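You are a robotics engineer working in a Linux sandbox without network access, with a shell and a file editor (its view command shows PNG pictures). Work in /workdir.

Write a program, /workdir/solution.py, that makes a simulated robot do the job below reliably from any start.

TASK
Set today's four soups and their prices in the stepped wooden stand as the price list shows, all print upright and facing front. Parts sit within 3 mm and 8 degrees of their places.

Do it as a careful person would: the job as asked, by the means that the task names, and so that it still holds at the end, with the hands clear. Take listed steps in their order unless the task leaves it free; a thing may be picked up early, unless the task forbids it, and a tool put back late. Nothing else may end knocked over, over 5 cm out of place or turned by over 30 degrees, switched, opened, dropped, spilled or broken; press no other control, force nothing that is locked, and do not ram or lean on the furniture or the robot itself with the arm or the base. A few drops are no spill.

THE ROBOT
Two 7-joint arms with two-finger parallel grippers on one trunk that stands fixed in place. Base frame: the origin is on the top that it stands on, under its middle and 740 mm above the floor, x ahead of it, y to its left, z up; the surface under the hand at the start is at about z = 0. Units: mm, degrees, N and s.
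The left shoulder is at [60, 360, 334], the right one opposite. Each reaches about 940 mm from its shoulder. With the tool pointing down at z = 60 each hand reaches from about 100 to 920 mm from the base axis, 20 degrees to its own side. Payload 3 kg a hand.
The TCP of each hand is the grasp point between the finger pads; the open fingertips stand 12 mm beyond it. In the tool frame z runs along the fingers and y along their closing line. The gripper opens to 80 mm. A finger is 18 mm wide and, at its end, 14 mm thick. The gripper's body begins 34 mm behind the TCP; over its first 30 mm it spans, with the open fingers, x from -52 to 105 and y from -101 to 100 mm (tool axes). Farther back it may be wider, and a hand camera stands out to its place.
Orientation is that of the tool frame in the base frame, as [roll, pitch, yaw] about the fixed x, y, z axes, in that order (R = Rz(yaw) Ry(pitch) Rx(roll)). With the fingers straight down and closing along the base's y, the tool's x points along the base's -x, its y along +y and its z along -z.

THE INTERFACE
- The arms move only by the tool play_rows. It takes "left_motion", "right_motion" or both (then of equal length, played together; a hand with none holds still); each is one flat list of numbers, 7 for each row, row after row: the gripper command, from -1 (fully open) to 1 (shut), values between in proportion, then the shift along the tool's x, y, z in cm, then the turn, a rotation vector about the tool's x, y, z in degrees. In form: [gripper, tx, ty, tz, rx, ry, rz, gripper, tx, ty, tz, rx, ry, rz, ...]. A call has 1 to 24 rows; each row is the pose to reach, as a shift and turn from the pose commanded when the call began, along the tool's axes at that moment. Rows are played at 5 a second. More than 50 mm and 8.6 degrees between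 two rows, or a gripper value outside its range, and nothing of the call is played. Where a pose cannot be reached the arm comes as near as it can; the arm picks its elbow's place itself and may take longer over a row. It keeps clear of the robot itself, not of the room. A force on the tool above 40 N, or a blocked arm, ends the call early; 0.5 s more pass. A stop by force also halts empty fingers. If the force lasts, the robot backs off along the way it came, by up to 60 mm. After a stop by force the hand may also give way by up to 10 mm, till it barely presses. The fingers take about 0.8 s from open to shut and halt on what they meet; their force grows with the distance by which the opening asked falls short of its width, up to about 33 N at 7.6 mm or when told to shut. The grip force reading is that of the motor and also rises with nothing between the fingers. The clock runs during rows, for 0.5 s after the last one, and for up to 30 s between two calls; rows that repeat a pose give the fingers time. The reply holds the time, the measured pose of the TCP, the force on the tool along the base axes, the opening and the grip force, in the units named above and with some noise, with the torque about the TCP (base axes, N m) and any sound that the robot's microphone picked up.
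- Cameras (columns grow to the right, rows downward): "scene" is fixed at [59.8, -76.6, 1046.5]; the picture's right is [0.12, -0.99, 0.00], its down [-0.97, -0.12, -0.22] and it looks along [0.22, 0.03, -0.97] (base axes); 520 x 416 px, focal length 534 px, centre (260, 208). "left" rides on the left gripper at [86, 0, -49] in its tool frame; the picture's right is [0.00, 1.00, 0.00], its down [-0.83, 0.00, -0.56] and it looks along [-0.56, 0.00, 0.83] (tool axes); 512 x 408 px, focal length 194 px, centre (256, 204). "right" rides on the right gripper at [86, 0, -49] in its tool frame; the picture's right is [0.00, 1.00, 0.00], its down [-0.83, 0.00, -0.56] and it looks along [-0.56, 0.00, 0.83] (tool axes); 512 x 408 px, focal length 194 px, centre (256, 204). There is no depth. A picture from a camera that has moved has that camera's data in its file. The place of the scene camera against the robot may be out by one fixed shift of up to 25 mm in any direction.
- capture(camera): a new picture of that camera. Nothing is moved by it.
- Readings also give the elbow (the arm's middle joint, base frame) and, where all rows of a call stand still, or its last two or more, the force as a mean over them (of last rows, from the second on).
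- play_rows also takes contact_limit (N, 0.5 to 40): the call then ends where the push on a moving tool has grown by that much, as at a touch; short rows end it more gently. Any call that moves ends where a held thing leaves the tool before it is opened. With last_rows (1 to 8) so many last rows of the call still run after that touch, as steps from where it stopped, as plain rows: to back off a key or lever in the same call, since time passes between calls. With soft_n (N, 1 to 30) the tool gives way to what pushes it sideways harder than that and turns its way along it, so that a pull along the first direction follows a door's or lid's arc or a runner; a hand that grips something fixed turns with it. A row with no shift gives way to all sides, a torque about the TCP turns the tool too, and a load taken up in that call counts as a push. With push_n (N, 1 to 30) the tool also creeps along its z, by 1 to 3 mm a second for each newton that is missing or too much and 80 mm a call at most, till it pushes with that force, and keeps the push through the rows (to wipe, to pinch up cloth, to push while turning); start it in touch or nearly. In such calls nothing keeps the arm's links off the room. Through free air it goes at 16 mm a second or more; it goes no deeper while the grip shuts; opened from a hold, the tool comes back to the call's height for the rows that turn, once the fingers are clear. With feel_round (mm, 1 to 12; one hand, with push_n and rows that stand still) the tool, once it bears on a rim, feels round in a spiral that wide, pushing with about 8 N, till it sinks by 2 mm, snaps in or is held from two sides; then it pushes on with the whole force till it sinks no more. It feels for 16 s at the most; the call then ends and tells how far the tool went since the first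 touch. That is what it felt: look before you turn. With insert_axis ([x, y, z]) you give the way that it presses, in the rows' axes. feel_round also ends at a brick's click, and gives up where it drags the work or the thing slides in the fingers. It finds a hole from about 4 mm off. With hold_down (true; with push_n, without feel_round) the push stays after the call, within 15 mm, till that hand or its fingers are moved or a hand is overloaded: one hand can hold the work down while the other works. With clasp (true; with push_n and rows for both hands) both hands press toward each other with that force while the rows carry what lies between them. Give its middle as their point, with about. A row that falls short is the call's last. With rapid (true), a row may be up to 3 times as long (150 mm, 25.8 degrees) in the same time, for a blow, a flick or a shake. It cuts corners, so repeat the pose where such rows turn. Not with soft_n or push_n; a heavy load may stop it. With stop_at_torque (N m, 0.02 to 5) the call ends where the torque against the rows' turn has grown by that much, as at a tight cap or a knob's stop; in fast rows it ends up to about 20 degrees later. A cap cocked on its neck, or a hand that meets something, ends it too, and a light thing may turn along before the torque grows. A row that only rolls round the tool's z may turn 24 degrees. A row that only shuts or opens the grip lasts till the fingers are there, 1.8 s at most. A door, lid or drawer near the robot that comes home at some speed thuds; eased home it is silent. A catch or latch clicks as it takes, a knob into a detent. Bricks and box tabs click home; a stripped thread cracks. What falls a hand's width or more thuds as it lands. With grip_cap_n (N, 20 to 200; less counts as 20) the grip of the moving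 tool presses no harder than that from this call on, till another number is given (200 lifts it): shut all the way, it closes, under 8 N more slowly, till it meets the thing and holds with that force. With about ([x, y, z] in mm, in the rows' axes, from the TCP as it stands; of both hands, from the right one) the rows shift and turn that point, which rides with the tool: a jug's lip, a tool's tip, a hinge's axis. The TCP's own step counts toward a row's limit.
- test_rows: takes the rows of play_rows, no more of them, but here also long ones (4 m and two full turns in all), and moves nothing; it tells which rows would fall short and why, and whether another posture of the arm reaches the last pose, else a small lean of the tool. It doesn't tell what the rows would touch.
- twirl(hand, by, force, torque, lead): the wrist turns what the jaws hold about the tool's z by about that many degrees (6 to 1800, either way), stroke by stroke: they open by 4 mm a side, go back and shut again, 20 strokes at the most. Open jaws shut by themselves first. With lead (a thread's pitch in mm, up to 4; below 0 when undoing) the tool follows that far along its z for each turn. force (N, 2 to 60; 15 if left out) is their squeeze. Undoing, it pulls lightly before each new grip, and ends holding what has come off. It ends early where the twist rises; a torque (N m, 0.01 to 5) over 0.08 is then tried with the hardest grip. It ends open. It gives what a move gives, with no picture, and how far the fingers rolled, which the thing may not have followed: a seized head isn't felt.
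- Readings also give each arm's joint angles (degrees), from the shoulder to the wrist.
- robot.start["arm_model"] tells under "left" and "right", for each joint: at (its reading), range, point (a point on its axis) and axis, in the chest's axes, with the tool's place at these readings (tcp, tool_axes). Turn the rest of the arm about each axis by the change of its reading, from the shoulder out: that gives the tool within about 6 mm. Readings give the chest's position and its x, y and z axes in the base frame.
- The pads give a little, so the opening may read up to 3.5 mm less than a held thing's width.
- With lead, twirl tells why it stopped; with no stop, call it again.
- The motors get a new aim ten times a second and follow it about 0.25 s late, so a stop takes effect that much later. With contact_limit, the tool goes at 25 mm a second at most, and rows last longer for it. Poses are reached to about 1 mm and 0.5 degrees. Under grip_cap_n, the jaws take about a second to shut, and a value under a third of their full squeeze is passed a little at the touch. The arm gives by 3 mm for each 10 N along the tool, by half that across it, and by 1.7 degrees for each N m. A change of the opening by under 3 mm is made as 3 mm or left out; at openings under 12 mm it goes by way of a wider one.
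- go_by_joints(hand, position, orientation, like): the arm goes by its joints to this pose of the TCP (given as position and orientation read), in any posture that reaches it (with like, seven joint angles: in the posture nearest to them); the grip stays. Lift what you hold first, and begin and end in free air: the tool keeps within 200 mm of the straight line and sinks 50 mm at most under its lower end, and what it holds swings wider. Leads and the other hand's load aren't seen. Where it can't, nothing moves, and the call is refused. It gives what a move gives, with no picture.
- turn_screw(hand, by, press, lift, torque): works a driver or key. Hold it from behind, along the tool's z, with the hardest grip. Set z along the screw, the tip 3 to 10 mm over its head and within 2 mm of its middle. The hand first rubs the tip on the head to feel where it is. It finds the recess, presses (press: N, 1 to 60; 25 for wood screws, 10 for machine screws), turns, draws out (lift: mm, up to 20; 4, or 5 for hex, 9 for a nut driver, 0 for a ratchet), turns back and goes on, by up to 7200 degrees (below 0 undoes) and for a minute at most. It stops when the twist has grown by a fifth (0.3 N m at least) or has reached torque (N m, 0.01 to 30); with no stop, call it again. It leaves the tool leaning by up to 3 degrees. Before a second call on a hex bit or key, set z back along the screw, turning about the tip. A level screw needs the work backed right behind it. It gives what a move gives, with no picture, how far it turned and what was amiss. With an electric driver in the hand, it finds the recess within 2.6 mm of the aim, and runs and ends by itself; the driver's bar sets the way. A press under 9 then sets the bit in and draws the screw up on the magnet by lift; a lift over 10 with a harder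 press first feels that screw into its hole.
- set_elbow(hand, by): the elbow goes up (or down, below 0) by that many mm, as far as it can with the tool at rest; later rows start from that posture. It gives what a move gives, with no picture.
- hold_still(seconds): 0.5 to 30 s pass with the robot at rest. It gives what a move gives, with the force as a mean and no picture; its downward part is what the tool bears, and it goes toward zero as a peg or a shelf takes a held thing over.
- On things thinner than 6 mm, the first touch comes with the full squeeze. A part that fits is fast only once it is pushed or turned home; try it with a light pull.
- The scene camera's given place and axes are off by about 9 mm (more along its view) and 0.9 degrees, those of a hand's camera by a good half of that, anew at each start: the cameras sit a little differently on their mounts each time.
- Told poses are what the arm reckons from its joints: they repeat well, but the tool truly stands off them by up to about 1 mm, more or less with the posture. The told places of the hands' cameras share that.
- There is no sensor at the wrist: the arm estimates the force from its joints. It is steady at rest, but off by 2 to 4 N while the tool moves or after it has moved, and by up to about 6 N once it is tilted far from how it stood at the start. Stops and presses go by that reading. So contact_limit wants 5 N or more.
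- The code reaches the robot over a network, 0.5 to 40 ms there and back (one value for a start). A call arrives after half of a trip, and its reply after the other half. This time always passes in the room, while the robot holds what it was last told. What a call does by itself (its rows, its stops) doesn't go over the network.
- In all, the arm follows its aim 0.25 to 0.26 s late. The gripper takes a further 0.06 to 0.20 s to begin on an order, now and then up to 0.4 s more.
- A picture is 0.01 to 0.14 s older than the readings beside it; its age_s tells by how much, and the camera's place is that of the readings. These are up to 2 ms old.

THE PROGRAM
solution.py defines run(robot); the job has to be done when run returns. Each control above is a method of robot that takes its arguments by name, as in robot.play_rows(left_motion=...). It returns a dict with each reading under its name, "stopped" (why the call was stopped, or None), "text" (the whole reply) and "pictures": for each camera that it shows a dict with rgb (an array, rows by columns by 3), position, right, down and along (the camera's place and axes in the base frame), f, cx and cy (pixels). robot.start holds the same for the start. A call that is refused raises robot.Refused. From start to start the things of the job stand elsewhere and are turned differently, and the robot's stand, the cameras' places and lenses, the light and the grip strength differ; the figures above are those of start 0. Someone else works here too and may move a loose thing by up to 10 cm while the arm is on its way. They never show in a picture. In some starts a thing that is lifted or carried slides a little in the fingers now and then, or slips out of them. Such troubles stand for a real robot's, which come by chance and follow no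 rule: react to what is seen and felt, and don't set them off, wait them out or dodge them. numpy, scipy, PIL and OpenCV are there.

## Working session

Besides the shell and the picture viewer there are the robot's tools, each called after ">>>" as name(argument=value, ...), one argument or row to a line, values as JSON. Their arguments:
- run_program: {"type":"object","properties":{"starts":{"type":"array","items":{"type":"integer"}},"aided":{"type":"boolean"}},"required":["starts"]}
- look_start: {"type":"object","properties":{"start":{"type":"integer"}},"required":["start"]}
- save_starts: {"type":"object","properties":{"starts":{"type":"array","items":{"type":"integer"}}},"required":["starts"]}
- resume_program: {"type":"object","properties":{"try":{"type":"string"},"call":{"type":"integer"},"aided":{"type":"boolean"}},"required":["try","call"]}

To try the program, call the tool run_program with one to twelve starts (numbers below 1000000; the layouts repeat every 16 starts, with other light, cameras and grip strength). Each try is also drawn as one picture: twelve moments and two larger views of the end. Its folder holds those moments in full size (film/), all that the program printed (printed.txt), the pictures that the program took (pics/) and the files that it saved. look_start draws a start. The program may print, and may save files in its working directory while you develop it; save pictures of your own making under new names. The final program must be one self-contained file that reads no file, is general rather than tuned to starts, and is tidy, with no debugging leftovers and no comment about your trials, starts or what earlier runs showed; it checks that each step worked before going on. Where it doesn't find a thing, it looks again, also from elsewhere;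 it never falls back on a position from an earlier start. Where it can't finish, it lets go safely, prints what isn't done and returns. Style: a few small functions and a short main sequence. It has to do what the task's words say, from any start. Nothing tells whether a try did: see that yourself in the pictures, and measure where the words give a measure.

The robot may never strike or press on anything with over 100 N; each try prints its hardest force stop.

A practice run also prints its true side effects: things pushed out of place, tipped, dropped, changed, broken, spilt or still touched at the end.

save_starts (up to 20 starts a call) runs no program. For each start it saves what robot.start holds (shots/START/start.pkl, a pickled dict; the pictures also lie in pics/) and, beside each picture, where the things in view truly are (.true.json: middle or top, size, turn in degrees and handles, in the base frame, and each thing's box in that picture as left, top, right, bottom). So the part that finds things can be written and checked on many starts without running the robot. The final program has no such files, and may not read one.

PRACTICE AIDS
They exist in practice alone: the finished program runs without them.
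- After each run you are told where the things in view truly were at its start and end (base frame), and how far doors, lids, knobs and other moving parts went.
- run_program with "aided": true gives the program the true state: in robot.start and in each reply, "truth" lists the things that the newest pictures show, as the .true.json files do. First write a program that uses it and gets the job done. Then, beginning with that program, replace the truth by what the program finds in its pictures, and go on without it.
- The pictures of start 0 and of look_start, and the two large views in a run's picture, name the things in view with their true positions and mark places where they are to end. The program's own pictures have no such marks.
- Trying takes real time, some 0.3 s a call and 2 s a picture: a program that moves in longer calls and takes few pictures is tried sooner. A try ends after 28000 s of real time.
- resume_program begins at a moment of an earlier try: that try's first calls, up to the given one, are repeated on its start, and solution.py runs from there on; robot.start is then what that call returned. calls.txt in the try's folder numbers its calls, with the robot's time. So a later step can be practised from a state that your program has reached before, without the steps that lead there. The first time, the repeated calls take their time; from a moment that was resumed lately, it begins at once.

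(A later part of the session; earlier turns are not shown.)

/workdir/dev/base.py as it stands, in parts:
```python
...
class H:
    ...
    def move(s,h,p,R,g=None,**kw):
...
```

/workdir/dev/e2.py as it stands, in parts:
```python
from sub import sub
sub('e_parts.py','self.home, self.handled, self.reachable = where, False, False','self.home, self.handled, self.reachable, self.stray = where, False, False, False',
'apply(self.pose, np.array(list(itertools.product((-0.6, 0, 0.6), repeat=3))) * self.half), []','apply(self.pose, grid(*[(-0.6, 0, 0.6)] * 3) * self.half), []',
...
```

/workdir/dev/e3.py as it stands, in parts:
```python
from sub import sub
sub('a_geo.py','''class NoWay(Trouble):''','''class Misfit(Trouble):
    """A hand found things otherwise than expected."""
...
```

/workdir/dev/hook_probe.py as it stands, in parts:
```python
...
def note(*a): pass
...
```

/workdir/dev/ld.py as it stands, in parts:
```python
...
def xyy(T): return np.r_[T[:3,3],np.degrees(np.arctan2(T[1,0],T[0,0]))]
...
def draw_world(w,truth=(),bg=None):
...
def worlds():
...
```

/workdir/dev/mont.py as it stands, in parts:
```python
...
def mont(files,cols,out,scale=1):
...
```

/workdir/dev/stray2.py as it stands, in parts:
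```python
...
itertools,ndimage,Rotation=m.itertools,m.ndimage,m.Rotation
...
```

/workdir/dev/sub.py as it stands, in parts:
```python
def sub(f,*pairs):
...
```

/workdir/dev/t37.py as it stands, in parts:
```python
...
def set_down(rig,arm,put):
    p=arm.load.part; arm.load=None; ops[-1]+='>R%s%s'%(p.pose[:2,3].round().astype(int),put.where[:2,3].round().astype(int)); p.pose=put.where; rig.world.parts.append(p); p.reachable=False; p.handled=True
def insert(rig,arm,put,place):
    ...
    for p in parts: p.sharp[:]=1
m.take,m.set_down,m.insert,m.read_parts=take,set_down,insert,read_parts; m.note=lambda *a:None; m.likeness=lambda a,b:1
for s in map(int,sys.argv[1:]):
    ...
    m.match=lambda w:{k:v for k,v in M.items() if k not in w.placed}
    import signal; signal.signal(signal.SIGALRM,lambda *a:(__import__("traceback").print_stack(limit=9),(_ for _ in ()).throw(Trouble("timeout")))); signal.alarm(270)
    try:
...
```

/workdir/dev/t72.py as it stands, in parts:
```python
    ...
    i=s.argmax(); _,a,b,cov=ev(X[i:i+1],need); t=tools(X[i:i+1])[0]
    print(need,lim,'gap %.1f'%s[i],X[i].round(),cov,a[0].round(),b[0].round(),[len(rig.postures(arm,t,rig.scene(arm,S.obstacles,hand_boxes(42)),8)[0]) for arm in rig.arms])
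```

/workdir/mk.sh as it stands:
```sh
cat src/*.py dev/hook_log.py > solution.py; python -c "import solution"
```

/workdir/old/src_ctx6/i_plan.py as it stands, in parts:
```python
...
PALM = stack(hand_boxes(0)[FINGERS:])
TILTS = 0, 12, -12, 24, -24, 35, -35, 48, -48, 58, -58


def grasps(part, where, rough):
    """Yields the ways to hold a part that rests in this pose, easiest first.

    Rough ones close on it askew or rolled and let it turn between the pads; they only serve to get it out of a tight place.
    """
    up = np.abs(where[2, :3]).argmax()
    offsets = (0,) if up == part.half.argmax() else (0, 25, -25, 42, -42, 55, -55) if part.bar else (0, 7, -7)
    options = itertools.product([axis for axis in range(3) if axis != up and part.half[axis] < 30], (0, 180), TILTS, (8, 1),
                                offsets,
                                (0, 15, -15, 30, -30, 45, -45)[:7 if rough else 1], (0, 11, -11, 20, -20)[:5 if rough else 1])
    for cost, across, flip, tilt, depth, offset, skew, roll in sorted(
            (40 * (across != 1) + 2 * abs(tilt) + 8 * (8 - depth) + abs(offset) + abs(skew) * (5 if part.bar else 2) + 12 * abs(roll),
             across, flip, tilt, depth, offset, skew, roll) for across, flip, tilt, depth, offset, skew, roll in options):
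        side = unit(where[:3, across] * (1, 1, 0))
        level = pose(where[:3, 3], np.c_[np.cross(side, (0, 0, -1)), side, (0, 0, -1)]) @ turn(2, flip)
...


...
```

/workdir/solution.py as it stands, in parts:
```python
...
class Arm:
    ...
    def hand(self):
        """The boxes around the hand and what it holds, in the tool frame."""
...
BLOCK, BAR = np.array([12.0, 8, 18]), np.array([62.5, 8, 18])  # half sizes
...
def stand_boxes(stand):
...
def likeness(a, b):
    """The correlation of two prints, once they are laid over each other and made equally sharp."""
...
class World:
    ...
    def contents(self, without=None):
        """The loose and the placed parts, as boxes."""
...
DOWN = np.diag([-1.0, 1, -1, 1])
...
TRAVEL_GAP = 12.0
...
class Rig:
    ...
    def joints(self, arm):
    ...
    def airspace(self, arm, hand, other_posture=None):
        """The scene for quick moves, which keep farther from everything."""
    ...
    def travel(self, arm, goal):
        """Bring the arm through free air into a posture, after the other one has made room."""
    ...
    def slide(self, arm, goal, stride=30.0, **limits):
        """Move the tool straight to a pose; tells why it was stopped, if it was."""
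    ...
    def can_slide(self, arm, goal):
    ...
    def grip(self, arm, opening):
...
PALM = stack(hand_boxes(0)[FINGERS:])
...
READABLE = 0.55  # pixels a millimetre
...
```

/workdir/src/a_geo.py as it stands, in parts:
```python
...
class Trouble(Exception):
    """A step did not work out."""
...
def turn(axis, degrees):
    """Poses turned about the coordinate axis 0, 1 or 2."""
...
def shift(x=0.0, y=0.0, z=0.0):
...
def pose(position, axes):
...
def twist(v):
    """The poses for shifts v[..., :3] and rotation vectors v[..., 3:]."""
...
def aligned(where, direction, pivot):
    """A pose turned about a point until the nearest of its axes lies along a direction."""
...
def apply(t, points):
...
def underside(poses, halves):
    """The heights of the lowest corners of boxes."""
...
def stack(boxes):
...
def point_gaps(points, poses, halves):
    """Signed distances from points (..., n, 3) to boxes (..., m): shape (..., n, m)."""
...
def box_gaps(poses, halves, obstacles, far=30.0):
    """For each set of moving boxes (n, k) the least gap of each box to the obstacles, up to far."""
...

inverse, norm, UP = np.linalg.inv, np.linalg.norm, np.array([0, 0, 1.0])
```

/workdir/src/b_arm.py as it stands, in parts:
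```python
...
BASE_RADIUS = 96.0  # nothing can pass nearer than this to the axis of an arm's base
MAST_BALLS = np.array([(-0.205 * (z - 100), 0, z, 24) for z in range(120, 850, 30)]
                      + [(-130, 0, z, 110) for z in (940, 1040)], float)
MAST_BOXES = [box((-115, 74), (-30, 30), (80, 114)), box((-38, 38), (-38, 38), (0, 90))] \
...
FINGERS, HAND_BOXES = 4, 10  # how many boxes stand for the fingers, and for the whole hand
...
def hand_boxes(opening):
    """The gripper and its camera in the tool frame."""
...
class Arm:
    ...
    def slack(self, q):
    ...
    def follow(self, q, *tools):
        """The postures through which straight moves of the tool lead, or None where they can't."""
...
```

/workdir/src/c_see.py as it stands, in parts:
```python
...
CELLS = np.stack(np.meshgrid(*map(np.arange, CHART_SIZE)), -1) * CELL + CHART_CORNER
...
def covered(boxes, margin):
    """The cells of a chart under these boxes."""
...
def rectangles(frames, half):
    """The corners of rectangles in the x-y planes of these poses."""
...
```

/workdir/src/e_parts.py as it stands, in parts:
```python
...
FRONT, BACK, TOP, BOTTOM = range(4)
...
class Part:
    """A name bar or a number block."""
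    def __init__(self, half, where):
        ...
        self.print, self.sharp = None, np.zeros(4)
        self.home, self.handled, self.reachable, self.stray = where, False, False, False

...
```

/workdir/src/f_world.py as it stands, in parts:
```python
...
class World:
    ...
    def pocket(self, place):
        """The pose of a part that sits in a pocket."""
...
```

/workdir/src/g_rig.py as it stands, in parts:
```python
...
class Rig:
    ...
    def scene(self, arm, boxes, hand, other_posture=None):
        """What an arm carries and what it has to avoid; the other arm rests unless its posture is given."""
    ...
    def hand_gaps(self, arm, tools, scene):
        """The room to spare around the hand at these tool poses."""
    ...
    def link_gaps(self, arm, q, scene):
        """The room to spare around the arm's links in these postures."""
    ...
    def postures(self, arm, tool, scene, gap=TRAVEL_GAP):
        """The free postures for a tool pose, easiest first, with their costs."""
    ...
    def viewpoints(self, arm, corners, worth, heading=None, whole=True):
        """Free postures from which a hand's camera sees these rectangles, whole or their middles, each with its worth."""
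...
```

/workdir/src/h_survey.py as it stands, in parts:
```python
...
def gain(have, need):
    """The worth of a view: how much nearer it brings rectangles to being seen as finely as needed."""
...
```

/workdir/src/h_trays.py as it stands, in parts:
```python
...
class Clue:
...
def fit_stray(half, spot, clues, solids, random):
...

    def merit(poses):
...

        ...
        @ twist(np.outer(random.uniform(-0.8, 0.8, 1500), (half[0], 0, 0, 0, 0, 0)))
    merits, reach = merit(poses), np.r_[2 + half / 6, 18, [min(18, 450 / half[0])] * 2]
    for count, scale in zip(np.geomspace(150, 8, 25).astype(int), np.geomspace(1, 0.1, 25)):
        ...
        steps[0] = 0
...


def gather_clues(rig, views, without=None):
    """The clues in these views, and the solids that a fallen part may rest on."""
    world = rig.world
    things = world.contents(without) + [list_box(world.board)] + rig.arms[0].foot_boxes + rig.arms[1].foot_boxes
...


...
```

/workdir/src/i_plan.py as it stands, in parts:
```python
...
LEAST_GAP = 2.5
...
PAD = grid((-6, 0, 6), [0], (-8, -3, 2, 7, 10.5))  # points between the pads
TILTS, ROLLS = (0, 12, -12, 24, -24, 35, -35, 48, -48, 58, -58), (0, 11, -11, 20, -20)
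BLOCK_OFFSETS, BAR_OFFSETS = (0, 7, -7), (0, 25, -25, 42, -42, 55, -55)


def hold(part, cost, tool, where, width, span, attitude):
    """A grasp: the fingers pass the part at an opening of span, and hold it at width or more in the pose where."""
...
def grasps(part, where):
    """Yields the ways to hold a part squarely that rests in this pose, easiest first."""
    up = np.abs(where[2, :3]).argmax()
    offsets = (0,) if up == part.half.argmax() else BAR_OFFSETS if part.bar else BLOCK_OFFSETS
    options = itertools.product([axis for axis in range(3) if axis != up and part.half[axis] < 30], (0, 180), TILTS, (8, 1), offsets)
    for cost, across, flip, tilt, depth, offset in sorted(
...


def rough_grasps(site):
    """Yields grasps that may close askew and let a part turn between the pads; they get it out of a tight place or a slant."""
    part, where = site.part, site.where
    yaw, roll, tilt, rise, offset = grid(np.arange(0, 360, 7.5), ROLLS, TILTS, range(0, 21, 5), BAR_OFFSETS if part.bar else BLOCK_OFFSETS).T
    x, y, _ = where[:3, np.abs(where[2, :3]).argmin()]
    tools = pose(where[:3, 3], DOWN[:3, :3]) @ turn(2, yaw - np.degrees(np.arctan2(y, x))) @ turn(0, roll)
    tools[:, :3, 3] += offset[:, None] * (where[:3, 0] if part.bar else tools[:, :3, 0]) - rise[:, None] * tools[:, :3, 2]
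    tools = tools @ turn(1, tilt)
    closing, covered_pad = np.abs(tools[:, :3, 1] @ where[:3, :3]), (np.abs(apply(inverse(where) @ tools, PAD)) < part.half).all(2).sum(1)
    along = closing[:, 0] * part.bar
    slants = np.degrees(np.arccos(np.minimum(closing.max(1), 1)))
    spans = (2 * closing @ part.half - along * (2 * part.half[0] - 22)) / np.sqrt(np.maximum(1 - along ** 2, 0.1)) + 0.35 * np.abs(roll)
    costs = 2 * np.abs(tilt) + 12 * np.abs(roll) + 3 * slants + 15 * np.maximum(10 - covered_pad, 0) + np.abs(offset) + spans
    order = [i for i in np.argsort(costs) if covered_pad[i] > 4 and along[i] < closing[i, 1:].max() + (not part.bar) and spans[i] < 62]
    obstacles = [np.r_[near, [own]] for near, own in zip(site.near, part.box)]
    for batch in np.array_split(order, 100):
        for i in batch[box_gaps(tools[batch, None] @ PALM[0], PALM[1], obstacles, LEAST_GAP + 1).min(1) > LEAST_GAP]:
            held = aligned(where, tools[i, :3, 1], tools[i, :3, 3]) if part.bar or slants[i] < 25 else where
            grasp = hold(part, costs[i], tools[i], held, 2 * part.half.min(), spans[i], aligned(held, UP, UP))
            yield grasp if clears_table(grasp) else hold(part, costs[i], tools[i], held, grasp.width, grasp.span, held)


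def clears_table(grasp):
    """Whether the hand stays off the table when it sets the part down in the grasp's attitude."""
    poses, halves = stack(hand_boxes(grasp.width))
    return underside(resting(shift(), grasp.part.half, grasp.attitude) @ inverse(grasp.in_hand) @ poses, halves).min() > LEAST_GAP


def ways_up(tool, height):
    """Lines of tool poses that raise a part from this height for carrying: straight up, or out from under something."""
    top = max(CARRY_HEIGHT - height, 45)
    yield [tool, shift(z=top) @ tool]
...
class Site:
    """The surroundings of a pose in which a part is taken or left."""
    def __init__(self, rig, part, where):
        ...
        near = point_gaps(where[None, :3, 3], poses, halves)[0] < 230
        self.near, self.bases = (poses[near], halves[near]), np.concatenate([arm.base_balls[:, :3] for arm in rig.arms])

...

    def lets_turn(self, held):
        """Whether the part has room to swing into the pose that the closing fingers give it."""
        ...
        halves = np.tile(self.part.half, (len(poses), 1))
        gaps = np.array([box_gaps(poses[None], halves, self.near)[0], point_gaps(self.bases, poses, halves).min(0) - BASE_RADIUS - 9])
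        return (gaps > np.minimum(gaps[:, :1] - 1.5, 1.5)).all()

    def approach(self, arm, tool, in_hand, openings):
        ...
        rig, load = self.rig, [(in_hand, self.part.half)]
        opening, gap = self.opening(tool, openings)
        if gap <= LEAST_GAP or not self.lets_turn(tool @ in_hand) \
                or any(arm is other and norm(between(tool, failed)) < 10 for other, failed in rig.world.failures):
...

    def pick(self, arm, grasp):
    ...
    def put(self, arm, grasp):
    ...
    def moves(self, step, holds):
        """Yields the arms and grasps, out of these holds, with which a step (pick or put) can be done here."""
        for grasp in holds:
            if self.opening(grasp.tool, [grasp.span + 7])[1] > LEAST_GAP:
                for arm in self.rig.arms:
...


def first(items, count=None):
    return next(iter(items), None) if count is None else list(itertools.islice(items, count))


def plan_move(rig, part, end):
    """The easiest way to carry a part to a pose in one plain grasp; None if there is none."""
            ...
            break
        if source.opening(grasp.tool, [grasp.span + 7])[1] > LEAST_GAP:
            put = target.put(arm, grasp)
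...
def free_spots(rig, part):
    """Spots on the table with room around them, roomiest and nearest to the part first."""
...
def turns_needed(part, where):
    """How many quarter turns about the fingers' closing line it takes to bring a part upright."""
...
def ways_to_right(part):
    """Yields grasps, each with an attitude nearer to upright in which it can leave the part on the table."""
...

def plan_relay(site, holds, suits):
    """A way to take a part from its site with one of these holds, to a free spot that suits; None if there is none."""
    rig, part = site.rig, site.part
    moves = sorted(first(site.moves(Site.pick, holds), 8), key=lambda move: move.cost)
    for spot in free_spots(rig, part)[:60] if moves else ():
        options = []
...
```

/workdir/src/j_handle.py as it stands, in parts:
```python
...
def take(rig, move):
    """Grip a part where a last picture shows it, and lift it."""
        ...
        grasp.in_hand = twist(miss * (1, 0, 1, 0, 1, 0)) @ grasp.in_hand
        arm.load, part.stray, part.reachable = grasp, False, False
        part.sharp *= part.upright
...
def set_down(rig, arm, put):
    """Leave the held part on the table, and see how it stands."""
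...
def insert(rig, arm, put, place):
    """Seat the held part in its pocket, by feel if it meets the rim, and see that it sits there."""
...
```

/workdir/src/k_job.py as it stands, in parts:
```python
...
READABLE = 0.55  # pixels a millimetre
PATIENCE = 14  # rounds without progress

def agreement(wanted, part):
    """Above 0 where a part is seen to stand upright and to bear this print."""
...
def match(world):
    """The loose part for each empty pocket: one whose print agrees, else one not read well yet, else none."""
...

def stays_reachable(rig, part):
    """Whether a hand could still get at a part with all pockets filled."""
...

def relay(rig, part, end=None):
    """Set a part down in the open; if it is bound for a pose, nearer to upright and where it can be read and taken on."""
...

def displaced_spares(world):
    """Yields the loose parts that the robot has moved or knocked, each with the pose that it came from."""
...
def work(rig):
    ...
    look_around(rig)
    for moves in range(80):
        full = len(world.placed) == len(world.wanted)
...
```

```bash
cd /workdir/dev; cat > t73.py <<'EOF'
from ld import *
rig,get=worlds(); w=get(13); w.clutter=[]
p=min(w.parts,key=lambda p:norm(p.pose[:2,3]-(143,260))); rnd=np.random.default_rng(0); st=w.stand
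def tools(X):
    t=pose(p.pose[:3,3],DOWN[:3,:3])@turn(2,X[:,0])@turn(0,X[:,1]); t[:,:3,3]+=X[:,4:5]*t[:,:3,0]-X[:,3:4]*t[:,:3,2]; return t@turn(1,X[:,2])
own=(p.pose[None],p.half[None])
def ev(X,need,side):
    t=tools(X); cov=(np.abs(apply(inverse(p.pose)@t,PAD))<p.half).all(2).sum(1); t=t@shift(y=side)
    a=box_gaps(t[:,None]@P,H,S.near); b=point_gaps(S.bases,t[:,None]@P,H).min(1)-96
    c=box_gaps(t[:,None]@PALM[0],PALM[1],own).min(1)
    return np.minimum(np.minimum(a,b).min(1),c)-5*np.maximum(need-cov,0),a,b,cov,t
for side,dx,dy in ((20,0,0),(-20,0,0),(0,25,0),(0,40,0),(0,0,-40),(0,28,-28)):
    w.stand=shift(dx,dy)@st; S=Site(rig,p,p.pose); P,H=stack(hand_boxes(40+2*abs(side))); need=6; lim=20
    lo,hi=np.array([0,-lim,-75,0,-10]),np.array([360,lim,75,20,10])
    X=rnd.uniform(lo,hi,(6000,5)); s=ev(X,need,side)[0]
    for k in range(25):
        X=X[np.argsort(-s)[:60]]; X=np.clip(np.r_[X,X.repeat(15,0)+rnd.normal(size=(900,5))*(8,4,6,2,2)*.9**k],lo,hi); s=ev(X,need,side)[0]
    i=s.argmax(); _,a,b,cov,t=ev(X[i:i+1],need,side); t=t[0]
    print(side,dx,dy,'gap %.1f'%s[i],X[i].round(),cov,a[0].round(),b[0].round(),[len(rig.postures(arm,t,rig.scene(arm,S.obstacles,hand_boxes(42)),8)[0]) for arm in rig.arms])
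EOF
timeout 400 python t73.py 2>&1 | tail | cut -c1-250; python - <<'EOF'
import json,glob
for f in sorted(glob.glob('/workdir/shots/13/pics/*scene*.true.json')+glob.glob('/workdir/shots/61/pics/*scene*.true.json')+glob.glob('/workdir/shots/29/pics/*scene*.true.json')):
    t=json.load(open(f)); t=t if isinstance(t,list) else t.get('things',t); print(f,[(x['name'],x.get('centre')) for x in t if x.get('centre') and x['centre'][1]>200])
import pickle
d=pickle.load(open('/workdir/runs/013_start61/log.pkl','rb'))
print({(t['name'],tuple(round(c) for c in t['centre'])) for s in d['shots'] for t in s.get('truth',[]) if t['centre'][1]>150 and t['centre'][0]<200})
EOF
```

```text
20 0 0 gap -2.3 [238.  20. -13.  20.   8.] [6] [10. -2.  3. 15. -2. 13. 21. 30. -2. 30.] [ 33.  35.  35.  43.  27.  23.  -2.  81. 112.   9.] [11, 0]
-20 0 0 gap -2.1 [ 24. -20.  18.  20.  10.] [6] [-2. 30. 15. 21.  3.  9. -2. 30.  8. 25.] [54.  3. 67.  7.  1. -2. 65. 23. -2. -2.] [21, 0]
0 25 0 gap 3.4 [239.  20. -21.  20.   6.] [6] [30. 12. 28. 28.  3. 17. 26. 30.  3. 30.] [ 30.  25.  35.  33.  30.  28.   3.  85. 113.  23.] [36, 0]
0 40 0 gap 7.7 [234.  20. -23.  20.   6.] [6] [30. 11. 30. 27.  8. 20. 30. 30.  8. 30.] [ 29.  28.  35.  37.  33.  33.   8.  89. 116.  29.] [32, 0]
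0 0 -40 gap -3.8 [248.  20. -16.  19.   9.] [6] [ 8. 11.  1. 22. -4. 12. 22. 24. -4. 30.] [ 36.  25.  39.  29.  24.  21.  -4.  78. 110.  10.] [14, 0]
0 28 -28 gap 3.7 [238.  20. -21.  20.   6.] [6] [30. 12. 29. 28.  4. 17. 27. 30.  4. 30.] [ 30.  26.  35.  34.  30.  29.   4.  85. 114.  23.] [35, 0]
/workdir/shots/13/pics/000_scene.true.json [('clam chowder name bar', [487.0, 500.0, 18.0]), ('number one block', [143.0, 260.0, 18.0]), ('tomato basil name bar', [428.0, 367.0, 18.0]), ('tortilla name bar', [211.0, 476.0, 18.0]), ('black bean name bar', [371.0, 470.0, 18.0])]
set()
```

```bash
cd /workdir/dev; cat > e4.py <<'EOF'
from sub import sub
def cut(f,a,b,new):
    s=open('../src/'+f).read(); i=s.index(a); j=s.index(b,i); open('../src/'+f,'w').write(s[:i]+new+s[j:])
sub('a_geo.py','''inverse, norm, UP =''','''def climb(poses, merit, reach, counts, random):
    """Improve poses by ever smaller random steps, going on with as many of the best as counts tell; best first."""
    merits = merit(poses)
    for count, scale in zip(counts, np.geomspace(1, 0.1, len(counts))):
        steps = random.normal(0, scale * np.array(reach), (900 // count, count, 6))
        steps[0] = 0
        tries = poses[np.argsort(-merits)[:count]] @ twist(steps.reshape(-1, 6)).reshape(-1, count, 4, 4)
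        merits = merit(tries.reshape(-1, 4, 4)).reshape(-1, count)
        poses, merits = tries[merits.argmax(0), np.arange(count)], merits.max(0)
    return poses[np.argsort(-merits)]


def first(items, count=None):
    return next(iter(items), None) if count is None else list(itertools.islice(items, count))


inverse, norm, UP =''')
cut('h_trays.py','    merits, reach = merit','\n\ndef gather_clues','''    return climb(poses, merit, np.r_[2 + half / 6, 18, [min(18, 450 / half[0])] * 2], np.geomspace(150, 8, 25).astype(int), random)[0]
''')
cut('i_plan.py','def first(','def plan_move','')
cut('i_plan.py','def rough_grasps','def clears_table','''def rough_grasps(site):
    """Yields grasps that may close askew and let a part turn between the pads; they get it out of a tight place or a slant."""
    part, where, random = site.part, site.where, site.rig.random

    def rate(tools):
        """These tool poses centred on the part, with the span, slant and cost of each, and whether it is sound."""
        local = inverse(where) @ tools
        aside = (local[:, :3, 3] * local[:, :3, 1] * (not part.bar, 1, 1)).sum(1)
        local[:, :3, 3] -= aside[:, None] * local[:, :3, 1]
        tools, closing = where @ local, np.abs(local[:, :3, 1])
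        tilts, rolls = np.degrees(np.arctan2(np.abs(tools[:, 2, :2]), -tools[:, 2, 2:3])).T
        slants = np.degrees(np.arccos(np.minimum(closing[:, int(part.bar):].max(1), 1)))
        along = closing[:, 0] * part.bar
        spans = (2 * closing @ part.half - along * (2 * part.half[0] - 22)) / np.sqrt(np.maximum(1 - along ** 2, 0.1)) + 0.2 * rolls
        pads = np.clip(0.5 + (part.half - np.abs(apply(local, PAD))).min(2) / 4, 0, 1).sum(1)
        gaps = np.minimum(site.room(tools, spans + 7), box_gaps(tools[:, None] @ PALM[0], PALM[1], stack([part.box]), 9.0).min(1))
        flaws = np.maximum([LEAST_GAP + 0.6 - gaps, 4.5 - pads, spans - 64, rolls - 30, tilts - 62, 50 * (along - 0.7)], 0).sum(0)
        costs = 2 * tilts + 6 * rolls + 3 * slants + 20 * np.maximum(10 - pads, 0) + np.abs(local[:, 0, 3]) + spans + 15 * np.maximum(7 - gaps, 0)
        return tools, spans, slants, costs + 200 * flaws, flaws < 0.4

    tools = pose(where[:3, 3], DOWN[:3, :3]) @ turn(2, random.uniform(0, 360, 4000)) @ twist(random.normal(0, (4, 0, 4, 12, 25, 0), (4000, 6)))
    tools[:, :3, 3] += np.outer(random.uniform(-0.85, 0.85, 4000), part.half[0] * where[:3, 0]) + 12 * UP
    tools = climb(tools, lambda some: -rate(some)[3], (3, 0, 3, 5, 7, 8), np.geomspace(200, 90, 22).astype(int), random)
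    for tool, span, slant, cost, sound in zip(*rate(tools)):
        if sound:
            held = aligned(where, tool[:3, 1], tool[:3, 3]) if part.bar or slant < 25 else where
            grasp = hold(part, cost, tool, held, 2 * part.half.min(), span, aligned(held, UP, UP))
            yield grasp if clears_table(grasp) else hold(part, cost, tool, held, grasp.width, span, held)


''')
cut('i_plan.py','        self.near, self.bases','    def lets_turn','''        self.near, self.bases = (poses[near], halves[near]), np.concatenate([arm.base_balls for arm in rig.arms])

    def room(self, tools, openings):
        """The room to spare around the hand at these tool poses and openings."""
        poses, halves = stack(hand_boxes(0))
        poses, balls = np.tile(poses, (len(tools), 1, 1, 1)), np.r_[self.bases, MAST_BALLS[:10]]
        poses[:, :FINGERS, 1, 3] += np.outer(openings, (-0.5, 0.5, -0.5, 0.5))
        poses = tools[:, None] @ poses
        return np.minimum(box_gaps(poses, halves, self.near, 9.0), (point_gaps(balls[:, :3], poses, halves) - balls[:, 3:]).min(1)).min(1)

    def admits(self, grasp):
        return self.room(grasp.tool[None], [grasp.span + 7])[0] > LEAST_GAP

''')
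sub('i_plan.py','point_gaps(self.bases, poses, halves).min(0) - BASE_RADIUS - 9','point_gaps(self.bases[:, :3], poses, halves).min(0) - BASE_RADIUS - 9',
'''        opening, gap = self.opening(tool, openings)
        if gap <= LEAST_GAP or not''','''        gaps = self.room(np.array([tool] * len(openings)), openings)
        opening, gap = first((round(opening, 1), gap) for opening, gap in zip(openings, gaps) if gap > LEAST_GAP) or (None, None)
        if not opening or not''','if self.opening(grasp.tool, [grasp.span + 7])[1] > LEAST_GAP:','if self.admits(grasp):',
'if source.opening(grasp.tool, [grasp.span + 7])[1] > LEAST_GAP:','if source.admits(grasp):',
'''TILTS, ROLLS = (0, 12, -12, 24, -24, 35, -35, 48, -48, 58, -58), (0, 11, -11, 20, -20)
BLOCK_OFFSETS, BAR_OFFSETS = (0, 7, -7), (0, 25, -25, 42, -42, 55, -55)
''','''TILTS = 0, 12, -12, 24, -24, 35, -35, 48, -48, 58, -58
''','BAR_OFFSETS if part.bar else BLOCK_OFFSETS\n','(0, 25, -25, 42, -42, 55, -55) if part.bar else (0, 7, -7)\n',
'''def plan_relay(site, holds, suits):
    """A way to take a part from its site with one of these holds, to a free spot that suits; None if there is none."""''',
'''def plan_relay(site, holds, spots, suits):
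    """A way to take a part from its site with one of these holds, to one of these spots that suits; None if there is none."""''',
'for spot in free_spots(rig, part)[:60] if moves','for spot in spots[:40] if moves')
cut('k_job.py','def relay(','def displaced_spares','''def relay(rig, part, end=None, avoid=()):
    """Set a part down in the open, away from the poses to avoid; tells whether that was possible.

    If it is bound for a pose, it is left nearer to upright, and where it can be read and taken on.
    """
    site = Site(rig, part, part.pose)
    onward = [] if end is None else first(Site(rig, part, end).moves(Site.put, grasps(part, end)), 4)
    spots = [spot for spot in free_spots(rig, part) if all(norm(spot[:2, 3] - where[:2, 3]) > NEAR + part.half[0] for where in avoid)]

    def suits(target):
        if end is None or turns_needed(part, target.where):
            return True
        front = rectangles(target.where @ part.faces[FRONT], part.half[::2])[None]
        return (not onward or any(target.put(move.arm, move.grasp) for move in onward)) and (
            part.sharp[FRONT] > 0.7 or any(value > 0.6 for arm in rig.arms for value, _ in rig.viewpoints(arm, front, gain([0], 1))))

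    kinds = [ways_to_right(part), grasps(part, part.pose)] * (not part.stray) + [rough_grasps(site)]
    if move := first(filter(None, (plan_relay(site, holds, spots, suits) for holds in kinds))):
        note("relay", move.arm.name, part.pose[:3, 3], part.pose[2, :3], move.put.where[:3, 3], move.cost, move.put.cost)
        take(rig, move)
        set_down(rig, move.arm, move.put)
    return bool(move)


def make_room(rig, where, lowest=0):
    """Move a part away from a pose that no hand gets to: a loose one that is needed, or one from this step up."""
    world = rig.world
    for place, part in world.placed.items():
        part.pose = world.pocket(place)
    parts = [part for part in match(world).values() if not (part.stray or part.pose is where)] \\
        + [part for place, part in world.placed.items() if place[0] >= lowest]
    gaps = {part: point_gaps((where[:3, 3] + 60 * UP)[None], *stack([part.box]))[0, 0] for part in parts}
    note("room", where[:3, 3], sorted(gaps.values())[:4])
    if not any(relay(rig, part, avoid=[where]) for part in sorted(gaps, key=gaps.get)[:8] if gaps[part] < NEAR):
        raise Trouble("no hand can get at a part or a pocket")


def clear_strays(rig):
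    """Bring a fallen part onto the open table; tells whether there was one."""
    strays = sorted((part for part in rig.world.parts if part.stray), key=lambda part: -part.pose[2, 3])
    while strays and not any(relay(rig, part) for part in strays):
        make_room(rig, strays[0].pose)
    return bool(strays)


def deliver(rig, part, place):
    """Put a part into its pocket, if it is read and one grasp does it."""
    if move := agreement(rig.world.wanted[place], part) > 0 and plan_move(rig, part, rig.world.pocket(place)):
        note("==", place, move.arm.name, part.pose[:2, 3], move.cost, likeness(rig.world.wanted[place], part.print))
        take(rig, move)
        insert(rig, move.arm, move.put, place)
    return bool(move)


def fill_next(rig):
    """Make a move towards filling the stand, from its lowest step up and from the mast outwards; tells if there was one."""
    world, matches = rig.world, match(rig.world)
    gap = min((place[0] for place in set(world.wanted) - set(world.placed) - set(matches) if world.setbacks < 4), default=9)
    posts = np.array([(0, 0)] + [arm.shoulder[:2] for arm in rig.arms])
    place = min(matches, key=lambda place: (place[0], norm(world.pocket(place)[:2, 3] - posts, axis=1).min()), default=None)
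    if place is None or place[0] > gap:
        return False
    part, end = matches[place], world.pocket(place)
    if any(other is not part and will_be_hemmed_in(rig, other) and relay(rig, other, world.pocket(its)) for its, other in matches.items()):
        return True
    while not first(Site(rig, part, end).moves(Site.put, grasps(part, end))):
        make_room(rig, end, place[0] + 1)
    while not (deliver(rig, part, place) or relay(rig, part, end)):
        make_room(rig, part.pose)
    return True


''')
cut('k_job.py','def stays_reachable','def relay(','''def will_be_hemmed_in(rig, part):
    """Whether no hand could get at a part with all pockets filled; it says so only a few times."""
    if part.warnings:
        full = copy.copy(rig)
        full.world = copy.copy(rig.world)
        full.world.parts = []
        full.world.placed = {place: Part(BLOCK if place[1] else BAR, None) for place in rig.world.wanted}
        part.warnings = 0 if first(Site(full, part, part.pose).moves(Site.pick, grasps(part, part.pose))) else part.warnings - 1
    return part.warnings > 0


''')
sub('k_job.py','PATIENCE = 14','NEAR = 150.0  # parts farther apart are not in each other\'s way\nPATIENCE = 14')
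sub('e_parts.py','self.home, self.handled, self.reachable, self.stray = where, False, False, False','self.home, self.handled, self.stray, self.warnings = where, False, False, 4')
sub('j_handle.py','arm.load, part.stray, part.reachable = grasp, False, False','arm.load, part.stray = grasp, False')
EOF
python e4.py; sed -i 's/ p.reachable=False;//; s/m.note=lambda \*a:None/m.note=lambda *a:a[0]=="room" and ops.append("room%s"%a[1].round())/; s/(__import__("traceback").print_stack(limit=9),/(/; s/alarm(270)/alarm(200)/' t37.py
(timeout 570 python t37.py 1 0 2 3 4 5 6 7 > o1.txt 2>&1 &) ; timeout 570 python t37.py 13 8 9 10 11 12 14 15 > o2.txt 2>&1; sleep 5; cut -c1-480 o1.txt o2.txt | tail -24
```

```text
1 200s 3 l58>00 l188>04 l191>03 l211>R[ 60 -79][ 215 -140] l19>R[ 215 -140][ 215 -140] l19>R[ 215 -140][ 215 -140] l19>R[ 215 -140][ 215 -140] l19>R[ 215 -140][ 215 -140] l19>R[ 215 -140][ 215 -140] l19>R[ 215 -140][ 215 -140] l19>R[ 215 -140][ 215 -140] l19>R[ 215 -140][ 215 -140] l19>R[ 215 -140][ 215 -140] l19>R[ 215 -140][ 215 -140] l19>R[ 215 -140][ 215 -140] l19>R[ 215 -140][ 215 -140] l19>R[ 215 -140][ 215 -140] l19>R[ 215 -140][ 215 -140] l19>R[ 215 -140][ 215 -140] l
0 25s 18 l291>R[  88 -214][ 285 -210] r132>R[461  15][ 425 -560] r588>R[ 112 -454][ 320 -560] l210>04 l161>03 r46>02 r113>00 r46>R[ 493 -247][ 425 -245] l169>14 r45>R[ 519 -344][ 460 -420] r86>13 l90>R[ 218 -274][ 355 -245] l67>12 l92>11 r178>10 l107>24 r72>23 r96>22 r35>20 l141>34 l138>33 l62>32 l49>31 r49>30
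2 200s 11 r109>00 l154>04 l145>02 r291>R[ 145 -462][ 390 -560] r108>03 l176>14 l41>10 l49>11 l155>12 r144>13 r149>24 l135>20 l50>R[ 220 -169][ 180 -140] l20>R[ 180 -140][ 180 -140] l20>R[ 180 -140][ 180 -140] l20>R[ 180 -140][ 180 -140] l20>R[ 180 -140][ 180 -140] l20>R[ 180 -140][ 180 -140] l20>R[ 180 -140][ 180 -140] l20>R[ 180 -140][ 180 -140] l20>R[ 180 -140][ 180 -140] l20>R[ 180 -140][ 180 -140] l20>R[ 180 -140][ 180 -140] l20>R[ 180 -140][ 180 -140] l20>R[ 180 -140][ 1
13 34s 10 r98>04 r101>R[454 -14][ 460 -140] r58>03 l92>02 l295>00 r167>14 r112>13 r56>R[438  52][ 460 -140] r50>12 r82>11 l224>10 r134>24 r281>23 l91>R[126 -32][ 180 -105] r151>22 l105>20 room[143. 260.  18.] r109>R[269 276][ 285 -105] room[143. 260.  18.] r107>R[271 233][ 180 -105] room[143. 260.  18.] r163>R[267 306][390 385] room[143. 260.  18.] FAIL no hand can get at a part or a pocket
8 200s 6 r64>02 l212>03 l75>04 l76>00 r72>12 r161>R[ 463 -177][ 390 -245] l48>11 l92>R[ 236 -324][ 285 -385] l40>R[ 285 -385][ 285 -385] l40>R[ 285 -385][ 285 -385] l40>R[ 285 -385][ 285 -385] l40>R[ 285 -385][ 285 -385] l40>R[ 285 -385][ 285 -385] l40>R[ 285 -385][ 285 -385] l40>R[ 285 -385][ 285 -385] l40>R[ 285 -385][ 285 -385] l40>R[ 285 -385][ 285 -385] l40>R[ 285 -385][ 285 -385] l40>R[ 285 -385][ 285 -385] l40>R[ 285 -385][ 285 -385] l40>R[ 285 -385][ 285 -385] l40>R[ 
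9 200s 5 r317>R[210 204][ 425 -315] l209>04 r120>R[101  78][180 -70] l37>03 l84>02 l83>00 r92>14 l160>R[ 73 -77][ 180 -105] l19>R[ 180 -105][ 180 -105] l19>R[ 180 -105][ 180 -105] l19>R[ 180 -105][ 180 -105] l19>R[ 180 -105][ 180 -105] l19>R[ 180 -105][ 180 -105] l19>R[ 180 -105][ 180 -105] l19>R[ 180 -105][ 180 -105] l19>R[ 180 -105][ 180 -105] l19>R[ 180 -105][ 180 -105] l19>R[ 180 -105][ 180 -105] l19>R[ 180 -105][ 180 -105] l19>R[ 180 -105][ 180 -105] l19>R[ 180 -105][ 18
```

```bash
cd /workdir/dev; pkill -f t37.py; sed -i 's/p.handled=True/p.handled=True; p.sharp[:]=1/' t37.py; cat > t74.py <<'EOF'
from ld import *
rig,get=worlds(); w=get(13); w.clutter=[]
p=min(w.parts,key=lambda p:norm(p.pose[:2,3]-(143,260))); S=Site(rig,p,p.pose)
def why(site,arm,g):
    tool=g.tool; o=round(g.span+7); gap=site.room(tool[None],[o])[0]
    if gap<=LEAST_GAP: return 'gap%.1f'%gap
    if not site.lets_turn(tool@g.in_hand): return 'turn'
    empty=rig.scene(arm,site.obstacles,hand_boxes(o)); P,c=rig.postures(arm,tool,empty,8)
    if not len(P):
        q=arm.postures(tool); return 'nopost(%d,%s)'%(len(q),len(q) and (rig.link_gaps(arm,q,empty).max().round(),arm.slack(q).min(1).max().round()))
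    h=rig.hand_gaps(arm,tool[None],empty)[0]
    if h<=LEAST_GAP: return 'hand%.0f'%h
    return 'ok' if site.pick(arm,g) else 'way'
for k in range(2):
    t0=time.time(); G=list(rough_grasps(S)); print(len(G),time.time()-t0)
    for g in G[:6]: print(round(g.cost),round(g.span),g.tool[:3,3].round(),g.tool[:3,2],g.tool[:3,0],[why(S,a,g) for a in rig.arms])
EOF
timeout 300 python t74.py 2>&1 | tail -20 | cut -c1-250
```

```text
1 1.549701452255249
608 45 [133. 252.  41.] [ 0.24  0.58 -0.78] [ 0.46 -0.77 -0.44] ['nopost(30,(np.float64(15.0), np.float64(8.0)))', 'nopost(3,(np.float64(47.0), np.float64(1.0)))']
3 1.6395237445831299
573 45 [135. 250.  39.] [ 0.25  0.55 -0.8 ] [ 0.47 -0.79 -0.4 ] ['way', 'nopost(0,0)']
590 45 [136. 248.  38.] [ 0.27  0.52 -0.81] [ 0.47 -0.81 -0.36] ['way', 'nopost(0,0)']
611 45 [135. 250.  39.] [ 0.26  0.55 -0.79] [ 0.46 -0.79 -0.39] ['way', 'nopost(0,0)']
```

```bash
cd /workdir/dev; sed -i 's/for moves in range(80)/for moves in range(40)/' ../src/k_job.py; (timeout 570 python t37.py 1 2 3 4 5 6 7 > o1.txt 2>&1 &) ; timeout 570 python t37.py 8 9 10 11 12 14 15 > o2.txt 2>&1; sleep 25; cat o1.txt o2.txt | python -c "
import sys,re
for l in sys.stdin: print(' '.join(l.split()[:3]), re.findall(r'\w+>R\[.*?\]|room\[.*?\]|FAIL.*',l)[:9])" | cut -c1-260
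```

```text
1 10s 18 ['l211>R[ 60 -79]', 'l329>R[ 93 -32]']
2 12s 18 ['r291>R[ 145 -462]', 'l50>R[ 220 -169]']
3 19s 18 ['r395>R[175 295]', 'r143>R[503 156]']
4 29s 18 ['l275>R[ 185 -294]', 'r349>R[ 131 -458]', 'r174>R[ 542 -310]']
5 18s 18 ['r251>R[ 165 -429]']
6 30s 18 ['l140>R[116 -26]', 'room[ 70. 164.  18.]', 'r63>R[109  94]', 'room[ 70. 164.  18.]', 'r97>R[147 186]', 'r350>R[ 70 164]', 'r202>R[393   7]', 'l132>R[285 455]']
7 19s 3 ['l357>R[ 97 -17]', 'room[187. 304.  18.]', 'l188>R[272 418]', 'room[187. 304.  18.]', 'r112>R[122 170]', 'room[187. 304.  18.]', 'FAIL no hand can get at a part or a pocket']
8 18s 12 ['r161>R[ 463 -177]', 'l92>R[ 236 -324]', 'room[ 53. 209.  18.]', 'FAIL no hand can get at a part or a pocket']
9 24s 18 ['r317>R[210 204]', 'r120>R[101  78]', 'l160>R[ 73 -77]', 'r246>R[118 202]', 'l103>R[193  60]', 'l7>R[527 476]', 'r83>R[280  -5]', 'r54>R[486 -24]', 'l86>R[234 541]']
10 19s 18 ['r172>R[238   1]', 'l20>R[115 -94]', 'l4>R[470 335]', 'r80>R[132  86]', 'r288>R[95 14]', 'r142>R[104 184]', 'l86>R[390 320]', 'l141>R[ 191 -280]', 'l163>R[261 269]']
11 6s 0 ['room[107. 233.  18.]', 'r242>R[215 291]', 'room[107. 233.  18.]', 'FAIL no hand can get at a part or a pocket']
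12 31s 18 ['r133>R[479 -81]', 'r30>R[ 401 -412]', 'l250>R[481 181]', 'l19>R[ 282 -160]', 'r29>R[158  69]', 'l27>R[ 287 -367]', 'r155>R[ 226 -304]', 'l54>R[566 340]', 'r92>R[ 478 -165]']
14 19s 18 ['r430>R[ 130 -453]', 'r94>R[ 460 -177]', 'l126>R[450  97]', 'l207>R[ 155 -226]']
15 21s 18 ['l240>R[478 263]', 'r170>R[506  17]', 'r327>R[121 224]', 'r135>R[121  73]', 'l312>R[224 382]', 'r255>R[ 526 -164]']
```

```bash
cd /workdir/dev; cat > hook_log.py <<'EOF'

import pickle, time, traceback
OUT=[]; SHOTS=[]; RIG=[]; STATES=[]; CALLS=[]
def note(tag,*a):
    f=lambda v: np.round(v,1 if np.ndim(v) else 2).tolist() if isinstance(v,(np.ndarray,float,np.floating,list)) else v
    OUT.append('%4d %3d c%d '%(RIG[0].reading['time'],len(SHOTS),len(CALLS))+tag+' '+' '.join(str(f(v)) for v in a))
    open('notes.txt','a').write(OUT[-1]+'\n')
_run=run; _Rig=Rig
class Rig(_Rig):
    def __init__(s,*a): _Rig.__init__(s,*a); RIG.append(s)
def _init(self,*a):
    Exception.__init__(self,*a); r=RIG[0]
    note('!!'+type(self).__name__,str(a[0])[:120],*[r.tool(x)[:3,3].round().astype(int) for x in r.arms if r.tool(x)[2,3]<900],'/'.join([f.name for f in traceback.extract_stack()[-7:-1] if f.name[0] not in '<_']))
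Trouble.__init__=_init
def state(w,**k):
    STATES.append(dict(k,n=len(SHOTS),stand=w.stand,clutter=w.clutter,props=w.props,placed=list(w.placed),parts=[(p.bar,p.pose,p.sharp.copy(),p.print,p.stray) for p in w.parts]))
_look_around=look_around
def look_around(rig):
    n=len(SHOTS); _look_around(rig); w=rig.world; M=match(w)
    note('survey','parts',len(w.parts),'placed',len(w.placed),'matched',len(M),'of',len(w.wanted)-len(w.placed),'clutter',len(w.clutter),'unread',sum(p.sharp[0]<=READABLE for p in w.parts),
         'lying',*[np.r_[p.pose[:3,3],p.pose[2,:3]] for p in w.parts if p.pose[2,2]<.9 or p.stray],'cpu',round(time.process_time()))
    state(w,kind='survey',first=n)
_find_strays=find_strays
def find_strays(rig):
    state(rig.world,kind='strays',first=len(SHOTS)-len(rig.world.views)); _find_strays(rig)
_examine=examine
def examine(rig,spot,half):
    n=len(SHOTS); r=_examine(rig,spot,half); state(rig.world,kind='examine',first=n,spot=spot,bar=half is BAR,found=r and r.pose); return r
def run(robot):
    t0=time.time()
    class R:
        Refused=robot.Refused; start=robot.start
        def __getattr__(s,k):
            def f(**a):
                rig=RIG[0]; c=dict(k=k,a=a,q=[rig.joints(x) for x in rig.arms]); CALLS.append(c)
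                try: r=getattr(robot,k)(**a)
                except robot.Refused as e: c['refused']=str(e); raise
                c['r']={x:v for x,v in r.items() if x!='pictures' and (x!='text' or k=='test_rows')}
                if k=='capture':
                    world=rig.world; camera=a['camera']; a=[a for a in rig.arms if a.name==camera][0]
                    SHOTS.append(dict(r['pictures'][camera],name=camera,tool=rig.tool(a),q=c['q'],opening=a.opening,truth=r.get('truth',[]),
                       load=a.load and (a.load.part.bar,a.load.in_hand,1,a.load.width),stand=world.stand,contents=world.contents(),placed=list(world.placed)))
                return r
            return f
    try:
        _run(R())
    finally:
        rig=RIG[0]; world=rig.world
        print('real',round(time.time()-t0),'cpu',round(time.process_time()),'pics',len(SHOTS))
        pickle.dump(dict(shots=SHOTS,states=STATES,calls=CALLS,start=dict(robot.start),stand=world.stand,board=world.board,edges=world.edges,clutter=world.clutter,wanted=world.wanted,
            mounts={a.name:a.mount_error for a in rig.arms},parts=[(p.bar,p.pose,p.sharp,p.print) for p in world.parts]),open('log.pkl','wb'))
EOF
cat > hook_drop.py <<'EOF'

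_insert=insert; RND=np.random.default_rng(int(time.time()*1000)%100000); WHEN=sorted(RND.choice(np.arange(2,17),2,replace=False))
def insert(rig,arm,put,place):
    w=rig.world
    if not WHEN or len(w.placed)<WHEN[0]: return _insert(rig,arm,put,place)
    WHEN.pop(0); part=arm.load.part; rig.travel(arm,put.posture)
    p=apply(w.stand,[RND.uniform(-140,140),RND.uniform(-70,90),0]); t=rig.tool(arm); d=p[:2]-t[:2,3]; d*=min(1,90/norm(d))
    goal=shift(*d,RND.uniform(0,20))@t@turn(2,RND.uniform(-25,25))
    if rig.hand_gaps(arm,goal[None],rig.airspace(arm,arm.hand()))[0]<12: goal=t
    if rig.can_slide(arm,goal): rig.slide(arm,goal,contact_limit=8)
    at=rig.tool(arm)@arm.load.in_hand; arm.load=None; rig.grip(arm,50)
    note('DROP',part.bar,place,apply(inverse(w.stand),at[:3,3]))
    raise Trouble('staged drop')
EOF
cd ..; df -h . | tail -1; du -sh runs; sh mk.sh; cat dev/hook_drop.py >> solution.py; python -m pyflakes solution.py 2>&1 | head
```

```text
/dev/vda        252G  4.8G   77G   6% /
3.3G	runs
python3.13: No module named pyflakes
```

```bash
cd /workdir/dev; cat > t74.py <<'EOF'
from ld import *
import collections
rig,get=worlds()
def why(site,arm,g):
    tool=g.tool; o=round(g.span+7); gap=site.room(tool[None],[o])[0]
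    if gap<=LEAST_GAP: return 'gap'
    if not site.lets_turn(tool@g.in_hand): return 'turn'
    empty=rig.scene(arm,site.obstacles,hand_boxes(o)); P,c=rig.postures(arm,tool,empty,8)
    if not len(P):
        q=arm.postures(tool); return 'nopost' if not len(q) else 'slack' if arm.slack(q).min(1).max()<3 else 'links'
    h=rig.hand_gaps(arm,tool[None],empty)[0]
    if h<=LEAST_GAP: return 'hand'
    if site.pick(arm,g): return 'ok'
    load=[(g.in_hand,site.part.half)]; alone, high = rig.scene(arm, site.obstacles, load), rig.airspace(arm, hand_boxes(o) + load); R=[]
    for way in ways_up(tool, underside(tool @ g.in_hand, site.part.half)):
        tools = np.concatenate([np.linspace(a, b, 8) for a, b in zip(way, way[1:])]); tools = np.r_[[shift(z=13) @ tool], tools[tools[:, 2, 3] > tool[2, 3] + 13]]
        gaps=rig.hand_gaps(arm, tools, alone); path=arm.follow(P[0],*way[1:])
        R.append('0high' if rig.hand_gaps(arm, tools[-1:], high)[0] <= TRAVEL_GAP else '1handway' if rig.hand_gaps(arm, tools, empty).min() <= LEAST_GAP else '2load' if gaps.min()<=np.clip(gaps[0] - 1.5, -3.5, LEAST_GAP) else '3follow' if path is None else '4linkway' if rig.link_gaps(arm, path, empty).min() <= 8 else '5linkhigh')
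    return max(R)
if __name__=='__main__':
  ims=[]
  for s,xy in ((7,(187,304)),(8,(53,209)),(11,(107,233)),(13,(143,260))):
    w=get(s); w.clutter=[]; p=min(w.parts,key=lambda p:norm(p.pose[:2,3]-xy)); S=Site(rig,p,p.pose); print(s,p.bar,xyy(p.pose),xyy(w.stand))
    for G in (list(grasps(p,p.pose)),list(rough_grasps(S))):
        print('  ',len(G),[dict(collections.Counter(why(S,a,g) for g in G)) for a in rig.arms])
    ims.append(draw_world(w,bg=np.float32(~covered(stand_boxes(w.stand)+MAST_BOXES+rig.arms[0].foot_boxes+rig.arms[1].foot_boxes,0)&(norm(CELLS-(60,360),axis=2)>96)))[170:430,140:440])
  mont(ims,4,'/workdir/pics/t71.png')
EOF
timeout 300 python t74.py 2>&1 | tail -20 | cut -c1-250
```

```text
7 True [186.97 303.94  18.    80.53] [331.21 108.76  -0.    88.81]
   206 [{'gap': 206}, {'gap': 206}]
   20 [{'turn': 20}, {'turn': 20}]
8 True [  52.89  209.22   18.   -146.3 ] [366.22  29.48  -0.   -93.04]
   206 [{'gap': 191, 'links': 11, '0high': 4}, {'gap': 191, 'slack': 4, 'nopost': 4, '0high': 7}]
   90 [{'0high': 17, 'links': 9, 'turn': 64}, {'slack': 18, 'nopost': 4, 'turn': 64, '0high': 4}]
11 True [106.57 233.42  18.    20.04] [307.88   2.94   0.     5.01]
   206 [{'gap': 206}, {'gap': 206}]
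   90 [{'turn': 90}, {'turn': 90}]
13 False [ 143.23  260.36   18.   -157.56] [291.84 179.28  -0.    93.63]
   88 [{'gap': 88}, {'gap': 88}]
   0 [{}, {}]
```

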